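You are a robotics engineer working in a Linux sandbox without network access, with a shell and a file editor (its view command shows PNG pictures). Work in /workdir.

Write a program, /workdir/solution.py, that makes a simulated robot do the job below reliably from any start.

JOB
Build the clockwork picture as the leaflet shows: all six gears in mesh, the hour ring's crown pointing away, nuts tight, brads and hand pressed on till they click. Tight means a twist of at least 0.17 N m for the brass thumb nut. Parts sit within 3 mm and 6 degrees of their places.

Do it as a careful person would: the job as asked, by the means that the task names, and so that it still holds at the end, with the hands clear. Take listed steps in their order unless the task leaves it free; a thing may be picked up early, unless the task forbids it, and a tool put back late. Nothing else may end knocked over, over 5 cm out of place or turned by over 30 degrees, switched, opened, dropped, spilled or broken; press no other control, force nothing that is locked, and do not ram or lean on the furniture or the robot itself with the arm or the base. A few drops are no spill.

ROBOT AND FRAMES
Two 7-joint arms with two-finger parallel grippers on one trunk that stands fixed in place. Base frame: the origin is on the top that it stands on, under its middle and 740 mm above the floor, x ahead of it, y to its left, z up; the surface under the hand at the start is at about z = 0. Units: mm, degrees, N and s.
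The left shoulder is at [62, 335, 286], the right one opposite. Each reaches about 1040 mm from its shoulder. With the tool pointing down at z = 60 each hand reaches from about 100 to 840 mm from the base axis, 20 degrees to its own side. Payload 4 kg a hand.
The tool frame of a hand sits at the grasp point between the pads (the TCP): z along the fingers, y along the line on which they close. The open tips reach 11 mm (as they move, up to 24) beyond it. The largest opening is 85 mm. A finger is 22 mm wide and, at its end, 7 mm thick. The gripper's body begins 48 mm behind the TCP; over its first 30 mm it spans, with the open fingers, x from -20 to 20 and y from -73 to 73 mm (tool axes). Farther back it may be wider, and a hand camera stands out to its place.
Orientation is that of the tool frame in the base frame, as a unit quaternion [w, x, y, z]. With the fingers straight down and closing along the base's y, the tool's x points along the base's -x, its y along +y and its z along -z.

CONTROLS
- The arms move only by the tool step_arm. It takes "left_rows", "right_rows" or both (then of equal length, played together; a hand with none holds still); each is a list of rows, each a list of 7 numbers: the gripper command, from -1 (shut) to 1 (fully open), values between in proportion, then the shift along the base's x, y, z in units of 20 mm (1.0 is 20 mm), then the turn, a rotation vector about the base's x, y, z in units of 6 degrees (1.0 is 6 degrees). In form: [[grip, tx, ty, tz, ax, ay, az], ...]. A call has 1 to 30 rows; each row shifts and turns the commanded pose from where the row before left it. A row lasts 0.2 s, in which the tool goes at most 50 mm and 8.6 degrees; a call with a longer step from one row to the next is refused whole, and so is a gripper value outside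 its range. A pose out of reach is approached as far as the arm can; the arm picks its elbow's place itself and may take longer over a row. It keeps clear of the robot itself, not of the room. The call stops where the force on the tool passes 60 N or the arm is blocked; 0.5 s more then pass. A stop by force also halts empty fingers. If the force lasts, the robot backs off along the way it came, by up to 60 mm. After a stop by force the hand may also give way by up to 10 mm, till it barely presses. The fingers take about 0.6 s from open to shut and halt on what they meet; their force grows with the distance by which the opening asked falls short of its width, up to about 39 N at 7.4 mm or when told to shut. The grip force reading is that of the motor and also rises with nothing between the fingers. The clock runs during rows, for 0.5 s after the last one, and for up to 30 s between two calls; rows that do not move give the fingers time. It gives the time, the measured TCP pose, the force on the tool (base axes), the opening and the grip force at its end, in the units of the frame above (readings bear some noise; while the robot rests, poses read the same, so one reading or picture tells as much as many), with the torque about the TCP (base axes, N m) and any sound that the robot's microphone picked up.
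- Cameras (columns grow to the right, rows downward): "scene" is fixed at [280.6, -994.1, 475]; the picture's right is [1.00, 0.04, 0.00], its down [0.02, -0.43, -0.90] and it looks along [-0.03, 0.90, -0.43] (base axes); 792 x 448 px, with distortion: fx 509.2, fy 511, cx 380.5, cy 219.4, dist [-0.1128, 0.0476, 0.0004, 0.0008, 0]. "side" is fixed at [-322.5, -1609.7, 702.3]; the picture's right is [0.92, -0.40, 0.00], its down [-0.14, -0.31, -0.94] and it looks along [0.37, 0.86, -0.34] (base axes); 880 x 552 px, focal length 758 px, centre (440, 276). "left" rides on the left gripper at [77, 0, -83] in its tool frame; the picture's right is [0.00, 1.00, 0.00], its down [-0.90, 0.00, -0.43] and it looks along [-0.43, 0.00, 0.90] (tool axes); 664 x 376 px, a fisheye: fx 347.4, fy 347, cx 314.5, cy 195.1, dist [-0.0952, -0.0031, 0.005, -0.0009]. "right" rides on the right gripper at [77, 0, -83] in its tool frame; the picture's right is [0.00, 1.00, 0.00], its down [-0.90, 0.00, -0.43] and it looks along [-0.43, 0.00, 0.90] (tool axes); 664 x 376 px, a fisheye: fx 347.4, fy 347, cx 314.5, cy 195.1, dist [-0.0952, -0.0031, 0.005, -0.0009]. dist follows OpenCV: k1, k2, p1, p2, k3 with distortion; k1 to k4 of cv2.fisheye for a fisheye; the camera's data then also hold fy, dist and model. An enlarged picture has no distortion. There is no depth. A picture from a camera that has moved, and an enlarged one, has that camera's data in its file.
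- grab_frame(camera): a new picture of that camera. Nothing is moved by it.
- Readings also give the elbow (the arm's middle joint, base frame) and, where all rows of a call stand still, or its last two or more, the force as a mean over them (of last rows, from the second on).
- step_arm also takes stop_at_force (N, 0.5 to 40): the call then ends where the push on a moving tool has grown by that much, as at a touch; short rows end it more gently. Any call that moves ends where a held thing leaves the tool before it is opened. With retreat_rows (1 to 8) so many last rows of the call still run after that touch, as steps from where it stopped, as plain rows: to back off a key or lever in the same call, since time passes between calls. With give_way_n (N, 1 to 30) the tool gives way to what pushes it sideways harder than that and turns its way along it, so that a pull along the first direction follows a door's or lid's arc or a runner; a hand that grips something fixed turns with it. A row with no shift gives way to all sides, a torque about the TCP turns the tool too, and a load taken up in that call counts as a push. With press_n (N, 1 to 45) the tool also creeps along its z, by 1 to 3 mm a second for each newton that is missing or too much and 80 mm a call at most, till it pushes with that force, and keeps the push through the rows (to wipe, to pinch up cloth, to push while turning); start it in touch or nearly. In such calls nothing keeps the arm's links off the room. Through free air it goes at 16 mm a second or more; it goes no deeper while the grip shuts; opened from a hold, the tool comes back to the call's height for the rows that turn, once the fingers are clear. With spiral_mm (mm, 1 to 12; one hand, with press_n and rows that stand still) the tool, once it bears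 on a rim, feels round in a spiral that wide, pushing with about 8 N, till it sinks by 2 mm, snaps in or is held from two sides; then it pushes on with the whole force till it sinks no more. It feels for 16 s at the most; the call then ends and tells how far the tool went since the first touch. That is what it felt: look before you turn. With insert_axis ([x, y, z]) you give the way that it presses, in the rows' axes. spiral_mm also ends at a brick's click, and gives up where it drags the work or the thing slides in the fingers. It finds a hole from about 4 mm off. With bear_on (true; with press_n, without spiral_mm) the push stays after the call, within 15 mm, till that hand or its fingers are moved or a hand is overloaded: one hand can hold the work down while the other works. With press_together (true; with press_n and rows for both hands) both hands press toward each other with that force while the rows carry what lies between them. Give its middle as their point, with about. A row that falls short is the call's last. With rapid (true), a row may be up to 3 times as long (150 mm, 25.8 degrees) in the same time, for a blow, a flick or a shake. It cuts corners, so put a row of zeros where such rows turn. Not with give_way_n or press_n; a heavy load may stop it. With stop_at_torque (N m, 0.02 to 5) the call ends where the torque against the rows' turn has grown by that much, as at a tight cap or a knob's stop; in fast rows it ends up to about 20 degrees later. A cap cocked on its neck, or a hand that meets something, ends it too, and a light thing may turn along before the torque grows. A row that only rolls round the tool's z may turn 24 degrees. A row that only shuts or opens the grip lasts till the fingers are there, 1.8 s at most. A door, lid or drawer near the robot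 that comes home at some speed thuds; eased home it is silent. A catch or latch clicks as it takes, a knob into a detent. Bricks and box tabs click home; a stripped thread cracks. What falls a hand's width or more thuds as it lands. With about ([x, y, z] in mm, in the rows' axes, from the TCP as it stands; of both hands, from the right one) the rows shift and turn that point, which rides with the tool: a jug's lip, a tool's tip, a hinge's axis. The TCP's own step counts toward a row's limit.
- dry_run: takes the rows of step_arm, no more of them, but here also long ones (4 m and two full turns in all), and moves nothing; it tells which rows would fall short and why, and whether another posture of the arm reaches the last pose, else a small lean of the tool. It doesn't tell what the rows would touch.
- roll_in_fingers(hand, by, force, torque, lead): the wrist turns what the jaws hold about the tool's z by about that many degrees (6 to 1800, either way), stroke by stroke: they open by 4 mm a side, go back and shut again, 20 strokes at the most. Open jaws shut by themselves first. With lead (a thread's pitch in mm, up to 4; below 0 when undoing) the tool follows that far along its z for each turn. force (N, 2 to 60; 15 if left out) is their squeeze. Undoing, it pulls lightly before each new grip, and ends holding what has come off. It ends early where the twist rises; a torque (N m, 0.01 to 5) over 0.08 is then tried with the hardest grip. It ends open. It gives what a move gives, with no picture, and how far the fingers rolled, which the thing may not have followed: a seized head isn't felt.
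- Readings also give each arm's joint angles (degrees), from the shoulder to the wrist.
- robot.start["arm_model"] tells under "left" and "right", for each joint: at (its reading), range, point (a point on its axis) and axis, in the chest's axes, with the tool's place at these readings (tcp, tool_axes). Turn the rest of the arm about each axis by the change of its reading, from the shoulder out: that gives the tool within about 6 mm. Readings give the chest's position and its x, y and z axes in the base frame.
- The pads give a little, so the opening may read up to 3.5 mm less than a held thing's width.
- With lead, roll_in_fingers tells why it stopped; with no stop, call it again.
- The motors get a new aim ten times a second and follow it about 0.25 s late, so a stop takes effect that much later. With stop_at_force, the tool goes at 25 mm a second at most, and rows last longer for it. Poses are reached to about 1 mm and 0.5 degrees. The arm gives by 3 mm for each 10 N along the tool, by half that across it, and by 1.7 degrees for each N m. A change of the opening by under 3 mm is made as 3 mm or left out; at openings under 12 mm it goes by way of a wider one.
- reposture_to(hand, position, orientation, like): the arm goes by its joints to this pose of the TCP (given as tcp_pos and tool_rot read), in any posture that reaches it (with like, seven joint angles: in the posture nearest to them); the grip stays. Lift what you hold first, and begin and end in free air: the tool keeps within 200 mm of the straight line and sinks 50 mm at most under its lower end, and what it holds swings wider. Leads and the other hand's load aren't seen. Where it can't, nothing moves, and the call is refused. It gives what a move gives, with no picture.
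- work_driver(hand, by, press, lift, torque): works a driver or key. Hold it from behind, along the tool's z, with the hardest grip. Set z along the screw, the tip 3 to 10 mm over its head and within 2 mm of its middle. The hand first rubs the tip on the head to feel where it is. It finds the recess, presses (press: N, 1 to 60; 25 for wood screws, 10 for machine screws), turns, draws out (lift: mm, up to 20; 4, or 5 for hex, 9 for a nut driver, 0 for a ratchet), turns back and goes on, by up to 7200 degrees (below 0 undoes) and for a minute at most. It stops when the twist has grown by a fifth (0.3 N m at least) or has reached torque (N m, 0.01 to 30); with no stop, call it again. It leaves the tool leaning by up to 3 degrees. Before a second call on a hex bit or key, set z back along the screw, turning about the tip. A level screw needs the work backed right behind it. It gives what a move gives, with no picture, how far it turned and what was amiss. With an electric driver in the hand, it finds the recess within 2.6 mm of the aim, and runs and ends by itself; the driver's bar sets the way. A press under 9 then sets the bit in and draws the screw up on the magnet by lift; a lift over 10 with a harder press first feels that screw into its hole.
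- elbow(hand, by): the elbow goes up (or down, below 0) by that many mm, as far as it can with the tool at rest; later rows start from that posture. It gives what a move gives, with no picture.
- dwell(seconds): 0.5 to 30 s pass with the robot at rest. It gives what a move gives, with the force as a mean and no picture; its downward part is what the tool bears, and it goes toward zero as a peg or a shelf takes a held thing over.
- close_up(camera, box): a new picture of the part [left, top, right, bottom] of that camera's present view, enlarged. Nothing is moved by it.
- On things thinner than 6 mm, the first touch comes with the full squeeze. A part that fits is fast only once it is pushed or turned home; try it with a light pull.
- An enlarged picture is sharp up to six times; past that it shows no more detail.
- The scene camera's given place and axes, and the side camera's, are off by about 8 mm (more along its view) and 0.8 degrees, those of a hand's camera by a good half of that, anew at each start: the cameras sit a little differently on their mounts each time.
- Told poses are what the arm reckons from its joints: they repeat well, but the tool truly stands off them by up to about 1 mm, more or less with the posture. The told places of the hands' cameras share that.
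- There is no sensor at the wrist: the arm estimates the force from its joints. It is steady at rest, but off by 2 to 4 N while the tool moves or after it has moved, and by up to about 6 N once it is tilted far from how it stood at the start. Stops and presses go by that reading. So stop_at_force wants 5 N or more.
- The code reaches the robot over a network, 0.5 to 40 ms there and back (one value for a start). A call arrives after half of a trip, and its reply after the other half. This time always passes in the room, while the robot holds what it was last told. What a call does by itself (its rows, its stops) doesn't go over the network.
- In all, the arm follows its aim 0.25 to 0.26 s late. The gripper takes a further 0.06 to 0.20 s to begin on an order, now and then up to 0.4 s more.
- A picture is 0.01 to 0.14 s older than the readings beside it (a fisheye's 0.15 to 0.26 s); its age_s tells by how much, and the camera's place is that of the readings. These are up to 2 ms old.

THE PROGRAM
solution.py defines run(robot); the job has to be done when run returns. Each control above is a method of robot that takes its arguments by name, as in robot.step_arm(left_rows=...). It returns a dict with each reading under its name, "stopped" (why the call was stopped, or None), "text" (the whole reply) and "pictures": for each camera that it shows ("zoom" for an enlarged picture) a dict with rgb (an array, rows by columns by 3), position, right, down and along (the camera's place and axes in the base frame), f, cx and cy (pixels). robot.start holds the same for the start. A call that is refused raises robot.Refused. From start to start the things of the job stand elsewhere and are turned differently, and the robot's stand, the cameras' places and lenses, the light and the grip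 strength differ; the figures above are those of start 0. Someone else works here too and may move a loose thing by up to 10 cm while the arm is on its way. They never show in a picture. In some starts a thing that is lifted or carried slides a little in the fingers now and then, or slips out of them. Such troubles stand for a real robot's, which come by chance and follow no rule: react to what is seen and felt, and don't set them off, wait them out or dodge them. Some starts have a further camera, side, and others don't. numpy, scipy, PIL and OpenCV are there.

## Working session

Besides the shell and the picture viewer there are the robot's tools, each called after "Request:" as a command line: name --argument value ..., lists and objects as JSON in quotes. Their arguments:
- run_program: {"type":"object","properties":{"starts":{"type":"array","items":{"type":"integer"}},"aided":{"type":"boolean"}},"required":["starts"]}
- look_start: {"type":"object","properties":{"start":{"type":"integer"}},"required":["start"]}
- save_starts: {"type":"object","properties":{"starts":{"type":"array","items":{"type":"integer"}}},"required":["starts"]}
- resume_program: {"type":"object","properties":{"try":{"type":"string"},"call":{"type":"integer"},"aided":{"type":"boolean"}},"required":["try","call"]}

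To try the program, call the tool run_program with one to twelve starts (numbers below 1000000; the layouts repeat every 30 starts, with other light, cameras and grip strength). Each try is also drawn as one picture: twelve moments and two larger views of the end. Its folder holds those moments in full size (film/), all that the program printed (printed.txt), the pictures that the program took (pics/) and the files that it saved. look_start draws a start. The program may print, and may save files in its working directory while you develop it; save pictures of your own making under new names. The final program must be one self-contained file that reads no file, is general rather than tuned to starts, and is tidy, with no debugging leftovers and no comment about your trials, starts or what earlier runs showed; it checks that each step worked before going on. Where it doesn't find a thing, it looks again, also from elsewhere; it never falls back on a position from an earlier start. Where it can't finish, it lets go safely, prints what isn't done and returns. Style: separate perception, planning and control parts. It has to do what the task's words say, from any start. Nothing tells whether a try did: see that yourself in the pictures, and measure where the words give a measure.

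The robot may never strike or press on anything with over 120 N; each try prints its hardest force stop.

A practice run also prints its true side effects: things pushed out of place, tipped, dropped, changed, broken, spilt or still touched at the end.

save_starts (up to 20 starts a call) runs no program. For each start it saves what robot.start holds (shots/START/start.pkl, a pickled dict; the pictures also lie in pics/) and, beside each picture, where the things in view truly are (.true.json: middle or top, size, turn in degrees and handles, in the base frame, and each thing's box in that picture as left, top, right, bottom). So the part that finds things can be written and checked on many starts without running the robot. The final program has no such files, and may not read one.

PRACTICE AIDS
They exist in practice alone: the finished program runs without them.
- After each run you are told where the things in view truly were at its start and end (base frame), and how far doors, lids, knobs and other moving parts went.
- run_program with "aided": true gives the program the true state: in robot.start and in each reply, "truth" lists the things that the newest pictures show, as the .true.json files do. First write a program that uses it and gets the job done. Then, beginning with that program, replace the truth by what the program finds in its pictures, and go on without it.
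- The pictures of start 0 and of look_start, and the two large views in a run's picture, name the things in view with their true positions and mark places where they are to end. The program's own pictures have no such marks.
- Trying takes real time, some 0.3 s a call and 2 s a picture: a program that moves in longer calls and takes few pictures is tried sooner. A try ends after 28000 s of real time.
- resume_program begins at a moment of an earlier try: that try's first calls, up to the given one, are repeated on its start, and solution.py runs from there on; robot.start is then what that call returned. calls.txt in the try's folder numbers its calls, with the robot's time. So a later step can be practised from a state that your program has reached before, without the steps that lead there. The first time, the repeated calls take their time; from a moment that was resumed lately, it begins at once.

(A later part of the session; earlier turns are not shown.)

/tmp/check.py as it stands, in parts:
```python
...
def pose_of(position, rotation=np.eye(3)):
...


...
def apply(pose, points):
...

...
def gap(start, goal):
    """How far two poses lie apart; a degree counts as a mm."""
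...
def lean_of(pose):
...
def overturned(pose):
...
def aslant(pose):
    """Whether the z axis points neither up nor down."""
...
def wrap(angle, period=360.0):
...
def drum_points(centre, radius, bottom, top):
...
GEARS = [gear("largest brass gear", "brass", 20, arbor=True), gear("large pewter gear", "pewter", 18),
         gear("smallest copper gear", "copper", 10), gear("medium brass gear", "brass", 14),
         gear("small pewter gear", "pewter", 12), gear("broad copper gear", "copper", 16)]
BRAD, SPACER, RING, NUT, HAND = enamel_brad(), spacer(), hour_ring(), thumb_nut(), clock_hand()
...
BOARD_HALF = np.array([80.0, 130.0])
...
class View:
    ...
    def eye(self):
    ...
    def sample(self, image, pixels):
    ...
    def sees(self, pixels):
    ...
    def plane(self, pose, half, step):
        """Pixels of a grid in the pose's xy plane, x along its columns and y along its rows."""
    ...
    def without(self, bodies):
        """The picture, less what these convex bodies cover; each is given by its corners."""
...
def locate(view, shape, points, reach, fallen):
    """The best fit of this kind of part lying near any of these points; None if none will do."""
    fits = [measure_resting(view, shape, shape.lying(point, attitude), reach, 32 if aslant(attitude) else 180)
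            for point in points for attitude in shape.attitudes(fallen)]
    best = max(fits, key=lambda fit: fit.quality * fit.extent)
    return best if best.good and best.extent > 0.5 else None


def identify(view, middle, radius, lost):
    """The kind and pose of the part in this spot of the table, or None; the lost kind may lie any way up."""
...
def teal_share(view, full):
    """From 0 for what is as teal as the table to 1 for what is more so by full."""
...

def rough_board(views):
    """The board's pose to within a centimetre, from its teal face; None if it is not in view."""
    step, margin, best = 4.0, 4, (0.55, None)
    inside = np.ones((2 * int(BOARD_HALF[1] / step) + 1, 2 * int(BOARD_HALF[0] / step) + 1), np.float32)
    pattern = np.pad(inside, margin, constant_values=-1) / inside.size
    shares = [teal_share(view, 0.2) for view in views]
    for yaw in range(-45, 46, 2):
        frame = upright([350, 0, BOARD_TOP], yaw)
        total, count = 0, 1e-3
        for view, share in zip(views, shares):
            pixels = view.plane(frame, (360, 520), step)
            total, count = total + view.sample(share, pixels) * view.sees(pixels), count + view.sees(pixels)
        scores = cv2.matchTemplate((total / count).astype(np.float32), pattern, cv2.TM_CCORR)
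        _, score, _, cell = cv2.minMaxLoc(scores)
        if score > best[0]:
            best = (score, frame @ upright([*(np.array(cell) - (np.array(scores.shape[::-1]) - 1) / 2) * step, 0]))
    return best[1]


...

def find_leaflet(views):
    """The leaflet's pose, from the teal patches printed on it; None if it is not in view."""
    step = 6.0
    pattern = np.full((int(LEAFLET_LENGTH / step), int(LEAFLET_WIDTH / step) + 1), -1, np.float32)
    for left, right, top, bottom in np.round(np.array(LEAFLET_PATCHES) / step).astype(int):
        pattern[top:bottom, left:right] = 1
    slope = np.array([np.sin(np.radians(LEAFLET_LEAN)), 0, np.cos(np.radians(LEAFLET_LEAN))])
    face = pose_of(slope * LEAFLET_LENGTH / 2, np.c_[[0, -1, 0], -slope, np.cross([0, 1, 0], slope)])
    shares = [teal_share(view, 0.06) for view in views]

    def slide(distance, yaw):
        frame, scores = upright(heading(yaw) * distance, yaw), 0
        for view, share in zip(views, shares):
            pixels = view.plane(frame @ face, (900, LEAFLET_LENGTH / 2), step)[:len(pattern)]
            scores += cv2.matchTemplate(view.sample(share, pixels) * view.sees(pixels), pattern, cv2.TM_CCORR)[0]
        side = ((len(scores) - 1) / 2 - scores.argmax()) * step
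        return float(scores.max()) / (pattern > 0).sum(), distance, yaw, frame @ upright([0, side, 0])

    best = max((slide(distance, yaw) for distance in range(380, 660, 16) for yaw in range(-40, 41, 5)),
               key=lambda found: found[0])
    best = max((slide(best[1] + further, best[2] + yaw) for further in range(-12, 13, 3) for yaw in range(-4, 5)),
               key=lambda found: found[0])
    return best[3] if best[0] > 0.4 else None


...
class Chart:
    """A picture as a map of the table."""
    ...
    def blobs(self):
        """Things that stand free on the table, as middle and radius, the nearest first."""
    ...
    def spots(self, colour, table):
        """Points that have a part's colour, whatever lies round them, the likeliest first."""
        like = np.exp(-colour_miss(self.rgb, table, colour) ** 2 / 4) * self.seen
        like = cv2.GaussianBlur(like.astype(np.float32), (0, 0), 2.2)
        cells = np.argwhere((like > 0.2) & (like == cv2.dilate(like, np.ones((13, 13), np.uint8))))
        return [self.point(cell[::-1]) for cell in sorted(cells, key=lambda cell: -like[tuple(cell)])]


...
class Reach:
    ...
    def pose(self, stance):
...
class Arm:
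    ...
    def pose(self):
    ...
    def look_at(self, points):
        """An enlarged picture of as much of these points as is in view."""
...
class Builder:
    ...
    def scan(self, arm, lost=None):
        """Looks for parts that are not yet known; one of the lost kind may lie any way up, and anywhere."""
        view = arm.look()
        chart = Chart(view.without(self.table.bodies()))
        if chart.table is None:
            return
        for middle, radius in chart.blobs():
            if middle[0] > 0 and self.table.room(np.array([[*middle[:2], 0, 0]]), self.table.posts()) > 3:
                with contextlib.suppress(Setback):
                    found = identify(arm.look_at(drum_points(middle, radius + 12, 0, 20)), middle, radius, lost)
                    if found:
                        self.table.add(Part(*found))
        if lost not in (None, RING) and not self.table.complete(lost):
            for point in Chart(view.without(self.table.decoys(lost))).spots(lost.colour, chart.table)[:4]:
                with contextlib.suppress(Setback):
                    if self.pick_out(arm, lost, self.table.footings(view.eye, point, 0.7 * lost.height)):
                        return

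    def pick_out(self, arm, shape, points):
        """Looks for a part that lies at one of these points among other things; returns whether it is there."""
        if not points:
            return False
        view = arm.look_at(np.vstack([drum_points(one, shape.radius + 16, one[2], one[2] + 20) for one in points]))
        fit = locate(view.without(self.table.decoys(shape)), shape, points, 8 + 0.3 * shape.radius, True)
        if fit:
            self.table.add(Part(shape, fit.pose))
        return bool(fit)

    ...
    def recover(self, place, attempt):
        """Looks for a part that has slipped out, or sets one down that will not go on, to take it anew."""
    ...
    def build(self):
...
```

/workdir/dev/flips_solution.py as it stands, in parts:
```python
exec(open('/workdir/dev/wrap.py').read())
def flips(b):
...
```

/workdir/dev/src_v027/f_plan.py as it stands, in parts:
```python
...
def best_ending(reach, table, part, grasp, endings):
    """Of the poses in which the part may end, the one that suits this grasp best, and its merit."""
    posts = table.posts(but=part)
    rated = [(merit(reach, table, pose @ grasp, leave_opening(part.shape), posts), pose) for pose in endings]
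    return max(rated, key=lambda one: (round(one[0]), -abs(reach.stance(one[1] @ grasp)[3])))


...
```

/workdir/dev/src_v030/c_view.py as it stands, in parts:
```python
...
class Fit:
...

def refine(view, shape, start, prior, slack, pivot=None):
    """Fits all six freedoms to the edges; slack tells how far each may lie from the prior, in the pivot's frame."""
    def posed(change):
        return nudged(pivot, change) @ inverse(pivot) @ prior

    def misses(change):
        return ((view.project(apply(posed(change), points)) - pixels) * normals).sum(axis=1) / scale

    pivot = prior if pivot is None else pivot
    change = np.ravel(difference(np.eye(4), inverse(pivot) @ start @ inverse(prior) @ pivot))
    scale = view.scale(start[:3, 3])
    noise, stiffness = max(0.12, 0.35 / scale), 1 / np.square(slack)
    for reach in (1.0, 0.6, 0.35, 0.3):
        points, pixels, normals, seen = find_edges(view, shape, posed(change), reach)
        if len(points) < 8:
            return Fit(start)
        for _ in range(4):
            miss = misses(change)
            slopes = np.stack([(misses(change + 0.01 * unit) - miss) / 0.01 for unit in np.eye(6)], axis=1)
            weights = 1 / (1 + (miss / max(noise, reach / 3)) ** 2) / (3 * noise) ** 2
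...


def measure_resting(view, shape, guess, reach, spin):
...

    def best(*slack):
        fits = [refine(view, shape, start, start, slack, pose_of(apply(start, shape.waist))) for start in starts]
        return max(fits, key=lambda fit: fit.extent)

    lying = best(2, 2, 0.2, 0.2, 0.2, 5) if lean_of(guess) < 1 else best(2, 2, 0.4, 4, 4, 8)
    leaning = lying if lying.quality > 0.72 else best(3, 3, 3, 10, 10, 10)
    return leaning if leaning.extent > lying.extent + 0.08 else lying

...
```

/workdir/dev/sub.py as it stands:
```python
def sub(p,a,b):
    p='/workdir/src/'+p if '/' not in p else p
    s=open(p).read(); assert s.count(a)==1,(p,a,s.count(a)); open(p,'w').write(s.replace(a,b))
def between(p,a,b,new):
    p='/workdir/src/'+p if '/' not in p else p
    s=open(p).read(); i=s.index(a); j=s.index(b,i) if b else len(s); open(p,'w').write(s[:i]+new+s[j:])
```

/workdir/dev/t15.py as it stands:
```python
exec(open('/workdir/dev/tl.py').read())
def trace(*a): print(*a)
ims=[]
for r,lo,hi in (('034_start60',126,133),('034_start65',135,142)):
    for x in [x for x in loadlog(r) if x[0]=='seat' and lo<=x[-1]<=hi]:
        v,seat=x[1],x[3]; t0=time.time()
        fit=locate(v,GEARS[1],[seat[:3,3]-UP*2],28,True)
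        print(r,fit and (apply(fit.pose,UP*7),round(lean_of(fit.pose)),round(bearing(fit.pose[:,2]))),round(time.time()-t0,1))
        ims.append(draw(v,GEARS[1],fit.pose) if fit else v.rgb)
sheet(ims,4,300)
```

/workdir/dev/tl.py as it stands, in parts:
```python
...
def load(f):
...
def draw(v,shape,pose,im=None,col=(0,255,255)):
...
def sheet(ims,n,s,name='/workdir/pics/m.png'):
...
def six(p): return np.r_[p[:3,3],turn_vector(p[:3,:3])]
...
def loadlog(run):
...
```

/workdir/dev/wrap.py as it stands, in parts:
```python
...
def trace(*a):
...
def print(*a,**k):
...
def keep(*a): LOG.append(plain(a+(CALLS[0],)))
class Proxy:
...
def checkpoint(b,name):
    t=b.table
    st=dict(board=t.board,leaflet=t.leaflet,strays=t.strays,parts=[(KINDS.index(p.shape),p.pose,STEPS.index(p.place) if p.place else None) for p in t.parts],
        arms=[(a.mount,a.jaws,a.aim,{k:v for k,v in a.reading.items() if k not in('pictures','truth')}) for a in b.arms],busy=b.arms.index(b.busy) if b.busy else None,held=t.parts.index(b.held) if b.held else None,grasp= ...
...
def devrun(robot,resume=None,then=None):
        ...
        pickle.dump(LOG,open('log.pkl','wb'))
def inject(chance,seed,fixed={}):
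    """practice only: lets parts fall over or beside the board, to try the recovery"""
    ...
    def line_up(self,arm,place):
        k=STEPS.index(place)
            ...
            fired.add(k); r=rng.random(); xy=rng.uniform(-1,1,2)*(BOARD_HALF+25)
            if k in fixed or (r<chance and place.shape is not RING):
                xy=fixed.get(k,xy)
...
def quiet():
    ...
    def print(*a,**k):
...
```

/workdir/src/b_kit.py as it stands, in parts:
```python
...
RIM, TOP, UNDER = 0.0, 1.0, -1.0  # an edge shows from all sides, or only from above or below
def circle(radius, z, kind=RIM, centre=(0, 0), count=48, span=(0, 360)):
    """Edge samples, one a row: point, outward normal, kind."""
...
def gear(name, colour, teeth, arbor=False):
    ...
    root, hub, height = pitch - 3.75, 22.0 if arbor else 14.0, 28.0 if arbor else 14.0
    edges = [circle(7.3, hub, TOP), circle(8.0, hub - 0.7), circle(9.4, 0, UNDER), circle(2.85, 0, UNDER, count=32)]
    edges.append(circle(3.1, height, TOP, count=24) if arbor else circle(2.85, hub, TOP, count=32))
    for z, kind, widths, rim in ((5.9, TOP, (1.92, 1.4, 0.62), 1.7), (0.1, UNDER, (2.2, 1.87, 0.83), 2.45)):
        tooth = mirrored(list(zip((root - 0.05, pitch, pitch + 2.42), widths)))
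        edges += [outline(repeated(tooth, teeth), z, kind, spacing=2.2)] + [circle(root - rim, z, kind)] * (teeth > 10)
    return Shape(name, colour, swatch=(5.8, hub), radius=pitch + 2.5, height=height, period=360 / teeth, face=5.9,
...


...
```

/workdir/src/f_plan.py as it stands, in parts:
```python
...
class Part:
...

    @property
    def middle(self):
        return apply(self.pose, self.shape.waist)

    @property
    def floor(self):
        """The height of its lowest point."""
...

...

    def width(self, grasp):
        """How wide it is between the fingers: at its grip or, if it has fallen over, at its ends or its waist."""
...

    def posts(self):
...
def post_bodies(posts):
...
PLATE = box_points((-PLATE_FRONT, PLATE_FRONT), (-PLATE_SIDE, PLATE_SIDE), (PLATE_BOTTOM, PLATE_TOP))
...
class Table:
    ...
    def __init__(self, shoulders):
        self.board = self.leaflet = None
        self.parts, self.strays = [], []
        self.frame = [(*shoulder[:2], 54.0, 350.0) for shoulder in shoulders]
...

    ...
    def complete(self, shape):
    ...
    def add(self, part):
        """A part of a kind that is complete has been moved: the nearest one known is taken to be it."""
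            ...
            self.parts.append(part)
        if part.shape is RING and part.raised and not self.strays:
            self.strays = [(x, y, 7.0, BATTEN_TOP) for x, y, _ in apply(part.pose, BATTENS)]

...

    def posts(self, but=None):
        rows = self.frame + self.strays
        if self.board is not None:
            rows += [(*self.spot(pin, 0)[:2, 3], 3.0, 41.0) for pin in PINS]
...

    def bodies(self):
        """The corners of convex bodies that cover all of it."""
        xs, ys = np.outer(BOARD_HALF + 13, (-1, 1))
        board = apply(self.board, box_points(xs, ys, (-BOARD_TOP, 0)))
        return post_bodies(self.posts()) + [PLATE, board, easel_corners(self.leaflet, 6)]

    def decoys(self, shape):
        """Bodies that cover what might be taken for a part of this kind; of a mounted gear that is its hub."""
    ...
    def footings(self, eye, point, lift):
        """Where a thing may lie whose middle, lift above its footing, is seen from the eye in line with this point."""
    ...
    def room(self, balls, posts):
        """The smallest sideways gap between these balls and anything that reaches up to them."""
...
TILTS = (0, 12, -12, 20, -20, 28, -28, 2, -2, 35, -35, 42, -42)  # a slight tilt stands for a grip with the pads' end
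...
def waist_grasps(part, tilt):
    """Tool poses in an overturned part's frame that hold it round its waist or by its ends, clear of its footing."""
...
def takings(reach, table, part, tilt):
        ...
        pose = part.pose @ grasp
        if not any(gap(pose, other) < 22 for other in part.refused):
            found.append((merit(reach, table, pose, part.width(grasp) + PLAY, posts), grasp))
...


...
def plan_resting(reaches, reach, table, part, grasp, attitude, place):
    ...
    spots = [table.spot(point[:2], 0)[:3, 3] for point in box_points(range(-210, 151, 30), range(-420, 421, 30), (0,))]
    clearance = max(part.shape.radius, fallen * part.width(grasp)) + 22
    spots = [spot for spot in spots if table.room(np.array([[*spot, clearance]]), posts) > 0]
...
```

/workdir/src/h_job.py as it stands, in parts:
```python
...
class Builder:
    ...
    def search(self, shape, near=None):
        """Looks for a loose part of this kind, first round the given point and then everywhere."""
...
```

```bash
cd /workdir && python - <<'EOF'
exec(open('/workdir/dev/sub.py').read())
sub('c_view.py','''def refine(view, shape, start, prior, slack, pivot=None):''','''def refine(view, shape, start, prior, slack, pivot=None, coarse=()):''')
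sub('c_view.py','''    for reach in (1.0, 0.6, 0.35, 0.3):''','''    for reach in (*coarse, 1.0, 0.6, 0.35, 0.3):''')
sub('c_view.py','''    def best(*slack):
        fits = [refine(view, shape, start, start, slack, pose_of(apply(start, shape.waist))) for start in starts]
        return max(fits, key=lambda fit: fit.extent)

    lying = best(2, 2, 0.2, 0.2, 0.2, 5) if lean_of(guess) < 1 else best(2, 2, 0.4, 4, 4, 8)
    leaning = lying if lying.quality > 0.72 else best(3, 3, 3, 10, 10, 10)
''','''    def best(slack, coarse=()):
        fits = [refine(view, shape, one, one, slack, pose_of(apply(one, shape.waist)), coarse) for one in starts]
        return max(fits, key=lambda fit: fit.extent)

    lying = best((2, 2, 0.2, 0.2, 0.2, 5) if lean_of(guess) < 1 else (2, 2, 0.4, 4, 4, 8))
    leaning = lying if lying.quality > 0.72 else best((3, 3, 3, 10, 10, 10), (2.5, 2, 1.5) * (shape.radius > 15))
''')
EOF
python dev/t15.py
```

```text
      fits large pewter gear [(31, -68, 33, 0.93, 0.93), (31, -68, 33, 0.93, 0.93), (28, -70, 29, 0.53, 0.53), (90, 90, 47, 0.46, 0.46)]
034_start60 (array([ 335.89, -100.01,   38.49]), 31, -68) 5.2
      fits large pewter gear [(31, -68, 32, 0.96, 0.96), (31, -68, 32, 0.96, 0.96), (91, -50, 51, 0.49, 0.39), (20, -84, 28, 0.42, 0.42)]
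034_start60 (array([335.96, -99.7 ,  38.27]), 31, -68) 4.6
      fits large pewter gear [(31, -68, 33, 0.96, 0.96), (31, -68, 33, 0.96, 0.96), (29, -71, 32, 0.74, 0.74), (39, -91, 34, 0.53, 0.53)]
034_start60 (array([336.02, -99.37,  38.77]), 31, -68) 4.5
      fits large pewter gear [(34, -68, 34, 0.59, 0.59), (90, -30, 47, 0.42, 0.42), (20, -87, 28, 0.41, 0.41), (90, 103, 47, 0.4, 0.4)]
034_start60 None 4.6
      fits large pewter gear [(35, 48, 35, 0.92, 0.91), (91, -148, 47, 0.4, 0.4), (91, 29, 47, 0.43, 0.35), (90, 38, 47, 0.45, 0.28)]
034_start65 (array([337.6 ,  25.  ,  40.35]), 35, 48) 4.7
      fits large pewter gear [(35, 48, 34, 0.94, 0.94), (35, 44, 34, 0.65, 0.65), (90, -152, 47, 0.44, 0.44), (89, 30, 47, 0.43, 0.34)]
034_start65 (array([337.86,  24.97,  40.  ]), 35, 48) 4.7
      fits large pewter gear [(35, 48, 35, 0.94, 0.94), (35, 48, 36, 0.87, 0.87), (90, 121, 47, 0.45, 0.29), (20, 42, 28, 0.36, 0.36)]
034_start65 (array([337.66,  25.07,  40.33]), 35, 48) 4.6
      fits large pewter gear [(35, 48, 34, 0.9, 0.9), (35, 46, 35, 0.72, 0.72), (30, 52, 28, 0.45, 0.45), (93, -40, 48, 0.46, 0.4)]
034_start65 (array([338.25,  25.04,  39.92]), 35, 48) 5.0
```

```bash
cd /workdir && grep -hE "^\[[0-9]+\] +fits" runs/028_start4/trace.txt runs/033_start63/trace.txt runs/034_start6[28]/trace.txt | python -c "
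import sys,re,ast,collections
d=collections.defaultdict(list)
for l in sys.stdin:
    m=re.search(r'fits (.*?) (\[\(.*\])',l); f=ast.literal_eval(m.group(2))[0]
    if f[3]>0.55 and f[0]>10: d[m.group(1)].append((f[0],f[3],f[4]))
for k,v in d.items(): print(k,v)
"; grep -n "overturned" src/f_plan.py src/h_job.py | cut -c1-170
```

```text
enamel brad [(90, 0.87, 0.87)]
copper spacer [(90, 0.96, 0.96), (90, 0.98, 0.98), (89, 0.88, 0.88)]
smallest copper gear [(179, 0.62, 0.62)]
medium brass gear [(90, 0.56, 0.52)]
clock hand [(89, 0.59, 0.47), (88, 0.61, 0.61)]
src/f_plan.py:25:        if not overturned(self.pose):
src/f_plan.py:228:    """Tool poses in an overturned part's frame that hold it round its waist or by its ends, clear of its footing."""
src/f_plan.py:247:    return waist_grasps(part, tilt) if overturned(part.pose) else hub_grasps(part.shape, tilt)
src/f_plan.py:260:    if not overturned(part.pose):
src/f_plan.py:320:    tilts = () if overturned(part.pose) else TILTS[:7] if part.shape is RING else (0,)
src/f_plan.py:353:    posts, fallen = table.posts(but=part), overturned(part.pose)
src/f_plan.py:361:        for leaving, pose in leavings(reach, table, part, grasp, poses)[:6 if overturned(attitude) else 1]:
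src/h_job.py:216:        if apart(middle, part.middle) > 6 or abs(spin) > 8 or overturned(before) != overturned(fit.pose):
src/h_job.py:258:        part, fallen = self.held, overturned(self.held.pose)
```

```bash
cd /workdir && grep -hE "lies .* (right|left)" runs/028_start4/trace.txt runs/034_start6[28]/trace.txt | python -c "
import sys,re,numpy as np
from scipy.spatial.transform import Rotation as R
for l in sys.stdin:
    m=re.search(r'lies (.*?) (left|right) \[(.*?)\] (\S+) (\S+)',l); v=np.array(m.group(3).split(),float)
    lean=np.degrees(np.arccos(R.from_rotvec(v[3:],degrees=True).as_matrix()[2,2]))
    if lean>6: print(m.group(1),round(lean),round(v[2]),m.group(4),m.group(5),end=' | ')
"; echo; sed -n '/INJECT 2/,/step 3/p' runs/034_start62/trace.txt | grep -E "fits|picked|lies|rest|Setb" | cut -c1-170; sed -n '/INJECT 13/,/step 14/p' runs/034_start6[28]/trace.txt | grep -E "fits|picked|lies|rest|Setb|seat" | cut -c1-150
```

```text
brass thumb nut 90 13 0.93 0.93 | enamel brad 90 8 0.96 0.96 | copper spacer 90 8 0.97 0.97 | clock hand 91 8 0.83 0.83 | medium brass gear 180 14 0.85 0.85 | enamel brad 90 8 0.95 0.95 | enamel brad 90 8 0.97 0.97 | enamel brad 90 8 0.94 0.94 | brass thumb nut 89 13 0.93 0.93 | smallest copper gear 179 32 0.63 0.63 | medium brass gear 10 22 0.93 0.93 | copper spacer 90 7 1.0 1.0 | 
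[213] Setback: injected
[217]       fits smallest copper gear [(179, 114, 32, 0.62, 0.62), (89, -152, 35, 0.31, 0.31), (90, -152, 35, 0.28, 0.28), (21, -66, 24, 0.26, 0.26)]
[217]     picked [ 288.79 -141.45   32.05   11.9  -179.35   -1.04]
[220]   lies smallest copper gear right [ 288.45 -141.69   32.27   12.45 -179.42    0.8 ] 0.63 0.63 [ 60.89 470.23 -11.41  29.11  42.  ]
[223]   resting [ 83.65 168.84  17.23] 72.49 [ 114.94  636.04 -133.13 -129.94  -66.  ]
[234]       fits smallest copper gear [(0, 103, 0, 0.97, 0.97), (15, 147, 6, 0.51, 0.51), (15, -43, 6, 0.49, 0.49), (18, -14, 6, 0.48, 0.48)]
[236]   lies smallest copper gear right [ 68.16 166.55  -0.05  -0.    -0.01  -6.49] 0.86 0.86 [ 89.04 496.77  56.08 134.43  -0.  ]
[525] Setback: injected
[540]       fits hour ring [(0, 153, 9, 0.19, 0.05), (0, 165, 0, 0.11, 0.03)]
[547]       fits hour ring [(0, 29, 9, 0.93, 0.39), (5, 68, 5, 0.79, 0.35)]
[554]       fits hour ring [(0, 85, 9, 0.9, 0.47), (2, 63, 4, 0.63, 0.34)]
[560]       fits hour ring [(0, 153, 0, 0.1, 0.04), (0, 24, 9, 0.06, 0.02)]
[563]       fits hour ring [(0, -20, 9, 0.94, 0.45), (1, 46, 4, 0.8, 0.38)]
[570]       fits hour ring [(0, 172, 0, 0.22, 0.22), (0, -33, 9, 0.19, 0.19)]
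[573]       fits hour ring [(0, 115, 9, 0.17, 0.17), (0, 141, 0, 0.16, 0.16)]
[579]       fits hour ring [(0, -70, 9, 0.05, 0.05), (0, -88, 0, 0.04, 0.04)]
[582]       fits hour ring [(0, 81, 9, 0.18, 0.17), (0, -126, 0, 0.16, 0.12)]
[586]       fits hour ring [(0, 72, 9, 0.26, 0.15), (0, -168, 0, 0.24, 0.14)]
[587]       fits hour ring [(0, 71, 9, 0.26, 0.15), (0, -126, 0, 0.21, 0.12)]
[588]       fits hour ring [(0, 0, 9, 0.0, 0.0), (0, 0, 0, 0.0, 0.0)]
[595]       fits hour ring [(0, 68, 0, 0.07, 0.07), (0, 47, 9, 0.06, 0.06)]
[605]       fits hour ring [(0, 80, 9, 0.86, 0.71), (0, -5, 0, 0.33, 0.28)]
[606]       fits hour ring [(0, 157, 9, 0.19, 0.19), (0, -172, 0, 0.17, 0.14)]
[608]   lies hour ring right [214.4  189.67   9.27  -0.05   0.08  91.89] 0.76 0.76 [ 71.4  486.73  52.97  20.51   0.08]
[622]   seat [ 0.82  0.17  0.43  0.03 -0.62 -0.04] 0.7 0.7
[444] Setback: injected
[458]       fits hour ring [(0, 23, 9, 0.19, 0.11), (0, 150, 0, 0.17, 0.1)]
[462]       fits hour ring [(0, 163, 9, 0.93, 0.44), (6, 85, 4, 0.76, 0.38)]
[470]       fits hour ring [(0, -172, 9, 0.9, 0.62), (0, -146, 0, 0.43, 0.31)]
[473]   lies hour ring left [265.36 192.01   9.14   0.05  -0.13  89.67] 0.82 0.82 [-43.53 283.8   53.2  133.24  -0.  ]
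[487]   seat [ 0.2  -0.49  0.19 -0.09 -0.75  0.07] 0.8 0.8
```

```bash
cd /workdir && python - <<'EOF'
exec(open('/workdir/dev/sub.py').read())
sub('c_view.py','''    return best if best.good and best.extent > 0.5 else None
''','''    return best if best.extent > 0.5 and best.quality > (0.7 if aslant(best.pose) else 0.6) else None
''')
sub('d_scene.py','''def find_leaflet(views):''','''def covered_spots(view, board):
    """Points of the board's face that something hides, the most hidden first."""
    step = 2.0
    pixels = view.plane(board, BOARD_HALF - 4, step)
    covered = (view.sample(teal_share(view, 0.2), pixels) < 0.08) & view.sees(pixels)
    share = cv2.GaussianBlur(covered.astype(np.float32), (0, 0), 4, borderType=cv2.BORDER_CONSTANT)
    trace("    covered", [(((cell - (np.array(share.shape[::-1]) - 1) / 2) * step).tolist(), round(float(share[cell[1], cell[0]]), 2)) for cell in peaks_of(share, 0.15)[:5]])
    return [apply(board, [*(cell - (np.array(share.shape[::-1]) - 1) / 2) * step, 0]) for cell in peaks_of(share, 0.3)]


def find_leaflet(views):''')
sub('d_scene.py','''def rough_board(views):''','''def peaks_of(image, least):
    """Column and row of each of its peaks, the highest first."""
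    cells = np.argwhere((image > least) & (image == cv2.dilate(image, np.ones((13, 13), np.uint8))))
    return [cell[::-1] for cell in sorted(cells, key=lambda cell: -image[tuple(cell)])]


def rough_board(views):''')
between('d_scene.py','''        like = cv2.GaussianBlur(like.astype''',None,'''        like = cv2.GaussianBlur(like.astype(np.float32), (0, 0), 2.2)
        trace("    spots", [(self.point(cell)[:2].round().tolist(), round(float(like[cell[1], cell[0]]), 2)) for cell in peaks_of(like, 0.2)[:4]])
        return [self.point(cell) for cell in peaks_of(like, 0.2)]
''')
# planning
sub('f_plan.py','''    def width(self, grasp):''','''    @property
    def fallen(self):
        """Whether it lies too far over to be taken as if it stood."""
        return lean_of(self.pose) > 55 if self.shape in GEARS else overturned(self.pose)

    def width(self, grasp):''')
sub('f_plan.py','''        if not overturned(self.pose):
            return self.shape.grip_width''','''        if not self.fallen:
            return self.shape.grip_width''')
sub('f_plan.py','''waist_grasps(part, tilt) if overturned(part.pose) else''','''waist_grasps(part, tilt) if part.fallen else''')
sub('f_plan.py','''    if not overturned(part.pose):
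        return 0, np.eye(3)''','''    if not part.fallen:
        return 0, np.eye(3)''')
sub('f_plan.py','''    tilts = () if overturned(part.pose) else TILTS[:7] if part.shape is RING else (0,)''','''    tilts = TILTS[:7] if part.shape is RING else (0,) if lean_of(part.pose) < 12 else ()''')
sub('f_plan.py','''    posts, fallen = table.posts(but=part), overturned(part.pose)
''','''    posts = table.posts(but=part)
''')
sub('f_plan.py','''fallen * part.width(grasp)) + 22''','''part.fallen * part.width(grasp)) + 22''')
sub('f_plan.py','''        if not any(gap(pose, other) < 22 for other in part.refused):''','''        if abs(pose[2, 1]) < 0.2 and not any(gap(pose, other) < 22 for other in part.refused):''') if False else None
sub('f_plan.py','''        self.parts, self.strays = [], []''','''        self.parts, self.battens = [], []''')
sub('f_plan.py','''and not self.strays:
            self.strays =''','''and not self.battens:
            self.battens =''')
sub('f_plan.py','''    def posts(self, but=None):
        rows = self.frame + self.strays
''','''    def posts(self, but=None, battens=True):
        """Upright cylinders (x, y, radius, top) that cover what stands on the table and on the board."""
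        rows = self.frame + self.battens * battens
''')
sub('f_plan.py','''        """The corners of convex bodies that cover all of it."""''','''        """The corners of convex bodies that cover all of it but the battens, on which the ring may lie."""''')
sub('f_plan.py','''post_bodies(self.posts()) + [PLATE, board,''','''post_bodies(self.posts(battens=False)) + [PLATE, board,''')
sub('h_job.py','''self.held, overturned(self.held.pose)''','''self.held, self.held.fallen''')
sub('h_job.py','''or overturned(before) != overturned(fit.pose):''','''or abs(lean_of(before) - lean_of(fit.pose)) > 8:''')
between('h_job.py','''        for middle, radius in chart.blobs():''','''    def pick_out''','''        for middle, radius in chart.blobs():
            if middle[0] > 0 and self.table.room(np.array([[*middle[:2], 0, 0]]), self.table.posts(battens=False)) > 3:
                with contextlib.suppress(Setback):
                    found = identify(arm.look_at(drum_points(middle, radius + 12, 0, 20)), middle, radius, lost)
                    trace("    blob", middle[:2], radius, found and found[0].name, found and six(found[1]))
                    if found:
                        self.table.add(Part(*found))
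        if lost and not self.table.complete(lost):
            covered = covered_spots(view.without(post_bodies(self.table.posts())), self.table.board)
            coloured = Chart(view.without(self.table.decoys(lost))).spots(lost.colour, chart.table)
            for point in covered[:2] + coloured[:4]:
                with contextlib.suppress(Setback):
                    if self.pick_out(arm, lost, self.table.footings(view.eye, point, 0.7 * lost.height)):
                        return

''')
between('h_job.py','''        view = arm.look_at(np.vstack([drum_points(one''','''        if fit:
''','''        reach = 8 + 0.7 * shape.radius
        view = arm.look_at(np.vstack([drum_points(one, shape.radius + reach, one[2], one[2] + 20) for one in points]))
        keep("pick", view, shape.name, points)
        fit = locate(view.without(self.table.decoys(shape)), shape, points, reach, True)
''')
s=open('/workdir/dev/wrap.py').read().replace('t.strays','t.battens'); open('/workdir/dev/wrap.py','w').write(s)
EOF
grep -n "strays" src/*.py; python dev/build.py /tmp/check.py; python - <<'EOF'
exec(open('/workdir/dev/tl.py').read())
L=[x for x in loadlog('034_start62') if x[0]=='lies' and x[-1]==220]
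v=L[0][1]; sheet([v.rgb,draw(v,GEARS[2],L[0][5])],2,480)
EOF
```

```text
1858 lines; long: [] []
```

View /workdir/pics/m.png

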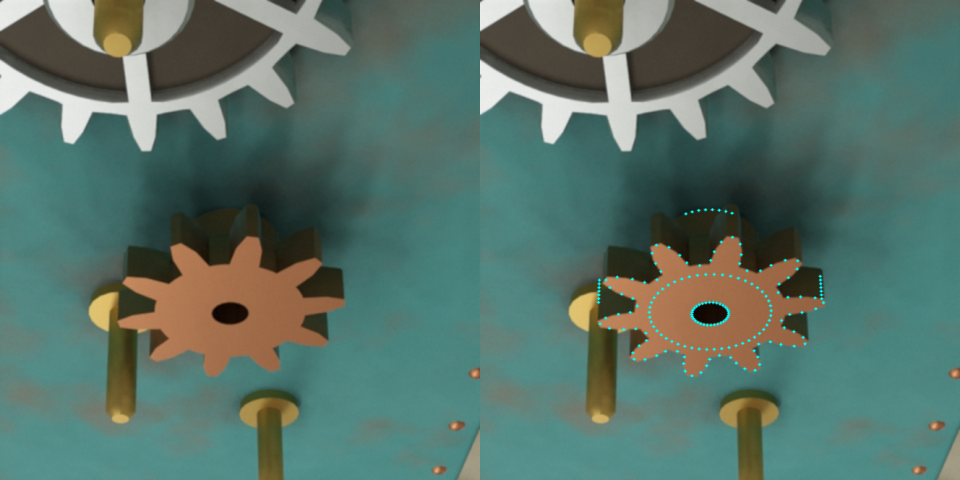

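```bash
cd /workdir && python - <<'EOF'
exec(open('/workdir/dev/sub.py').read())
sub('b_kit.py','''    edges = [circle(7.3, hub, TOP), circle(8.0, hub - 0.7), circle(9.4, 0, UNDER), circle(2.85, 0, UNDER, count=32)]
''','''    spoked = teeth > 10
    edges = [circle(7.3, hub, TOP), circle(8.0, hub - 0.7), circle(2.85, 0, UNDER, count=32)]
    edges += [circle(9.4, 0, UNDER)] * spoked
''')
sub('b_kit.py','''z, kind)] * (teeth > 10)''','''z, kind)] * spoked''')
sub('f_plan.py','''        if not any(gap(pose, other) < 22 for other in part.refused):''','''        if abs(pose[2, 1]) < 0.2 and not any(gap(pose, other) < 22 for other in part.refused):''')
EOF
cat >> dev/wrap.py <<'EOF'
def after_setback(steps=1):
    def then(b):
        global STEPS
        place=STEPS[len(b.done)]
        try: b.recover(place,0)
        except Setback as why: print('Setback:',why)
        STEPS=STEPS[:len(b.done)+steps]; b.build()
    return then
EOF
cat > solution.py <<'EOF'
exec(open('/workdir/dev/wrap.py').read())
ATTEMPTS=5
def run(robot): devrun(robot,('034_start60',124),after_setback(1))
EOF
```

```text
(no output)
```

Request:
resume_program --try "034_start60" --call 124 --aided true

```text
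start 60: the program ran to its end; ended at 335 s after 47 calls; force stops 0; side effects: none; picture: runs/035_start60/film.png
truly, at the start (base frame, mm): largest brass gear middle [491.0, 263.0, 14.0], turned -48.0 degrees; large pewter gear middle [414.0, -395.0, 7.0], turned -113.0 degrees; smallest copper gear middle [270.0, 344.0, 7.0], turned -70.0 degrees; medium brass gear middle [321.0, -429.0, 7.0], turned -7.0 degrees; small pewter gear middle [483.0, -475.0, 7.0], turned -10.0 degrees; broad copper gear middle [124.0, -430.0, 7.0], turned -154.0 degrees; copper spacer middle [365.0, 150.0, 7.0], turned -83.0 degrees; copper spacer middle [390.0, 238.0, 7.0], turned -120.0 degrees; hour ring middle [268.0, 202.0, 12.0], turned -1.0 degrees; enamel brad middle [243.0, -365.0, 6.0], turned -154.0 degrees; enamel brad middle [107.0, -207.0, 6.0], turned -25.0 degrees; enamel brad middle [300.0, -287.0, 6.0], turned -11.0 degrees; enamel brad middle [195.0, -236.0, 6.0], turned -177.0 degrees; enamel brad middle [419.0, 89.0, 6.0], turned -128.0 degrees; brass thumb nut middle [154.0, -18.0, 7.0], turned -128.0 degrees; brass thumb nut middle [128.0, 163.0, 7.0], turned 22.0 degrees
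truly, at the end (base frame, mm): largest brass gear middle [315.0, -28.0, 34.0], turned 6.0 degrees; large pewter gear middle [327.0, -84.0, 27.0], turned -21.0 degrees; smallest copper gear middle [270.0, 344.0, 7.0], turned -70.0 degrees; medium brass gear middle [321.0, -429.0, 7.0], turned -7.0 degrees; small pewter gear middle [483.0, -475.0, 7.0], turned -10.0 degrees; broad copper gear middle [124.0, -430.0, 7.0], turned -154.0 degrees; copper spacer middle [365.0, 150.0, 7.0], turned -83.0 degrees; copper spacer middle [390.0, 238.0, 7.0], turned -120.0 degrees; hour ring middle [268.0, 202.0, 12.0], turned -1.0 degrees; enamel brad middle [243.0, -365.0, 6.0], turned -154.0 degrees; enamel brad middle [107.0, -207.0, 6.0], turned -25.0 degrees; enamel brad middle [300.0, -287.0, 6.0], turned -11.0 degrees; enamel brad middle [195.0, -236.0, 6.0], turned -177.0 degrees; enamel brad middle [419.0, 89.0, 6.0], turned -128.0 degrees; brass thumb nut middle [154.0, -18.0, 7.0], turned -128.0 degrees; brass thumb nut middle [128.0, 163.0, 7.0], turned 22.0 degrees
[171] DONE 2
```

```bash
cd /workdir && grep -E "covered|picked|lies|resting" runs/035_start60/trace.txt | cut -c1-200; python - <<'EOF'
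import pickle
for s in (1,2,4,5,7,9):
    d=pickle.load(open('/workdir/shots/%d/start.pkl'%s,'rb')); print(s,d['left_tcp_pos'],d['right_tcp_pos'])
EOF
ls shots; grep -h . runs/029_start34/calls.txt | head -2
```

```text
[140]     covered [([22.0, -2.0], 0.93)]
[141]     picked [334.17 -96.53  32.5   20.5   25.39 -56.44]
[143]   lies large pewter gear right [335.58 -96.55  32.9   20.77  25.45 -56.43] 0.91 0.91 [ 11.4  347.9   38.89 -87.9   31.  ]
[146]   resting [ 374.66 -309.85    3.  ] 0.0 [  3.39 315.67  56.45  66.39  -0.19]
[156]   lies large pewter gear right [ 375.29 -309.16   -0.08   -0.     -0.05   90.26] 0.98 0.98 [  3.63 315.29  56.1  -93.63   0.  ]
1 [444.8, 311.3, 312.1] [454.1, -72.7, 276.9]
2 [419.9, 187.3, 269.3] [486.1, -243.2, 266.9]
4 [432.4, 156.2, 281.6] [476.2, -262.4, 312.7]
5 [435.7, 148.6, 346.1] [440.2, -131.6, 265.3]
7 [375.1, -23.6, 267.9] [457.9, -474.6, 262.5]
9 [417.4, 348.9, 300.8] [372.4, -53.4, 335.4]
0
1
2
3
4
5
6
7
8
9
1 0.1 s grab_frame
2 0.1 s grab_frame
```

```bash
cd /workdir && python - <<'EOF'
exec(open('/workdir/dev/sub.py').read())
sub('/workdir/dev/wrap.py',"def inject(chance,seed,fixed={}):","def inject(chance,seed,fixed={},first=0,own=0.0):")
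sub('/workdir/dev/wrap.py',"            if k in fixed or (r<chance and place.shape is not RING):","            if rng.random()<own: xy=np.array(place.point)+rng.normal(0,2,2)\n            if k in fixed or (r<chance and k>=first):")
EOF
cat > solution.py <<'EOF'
exec(open('/workdir/dev/wrap.py').read())
ATTEMPTS=5
def run(robot):
    firsts={444.8:0,419.9:6,432.4:11,435.7:8,375.1:13,417.4:3}; x=robot.start['left_tcp_pos'][0]
    quiet(); inject(0.7,int(x*10),first=firsts[min(firsts,key=lambda k:abs(k-x))],own=0.7); devrun(robot)
EOF
```

```text
(no output)
```

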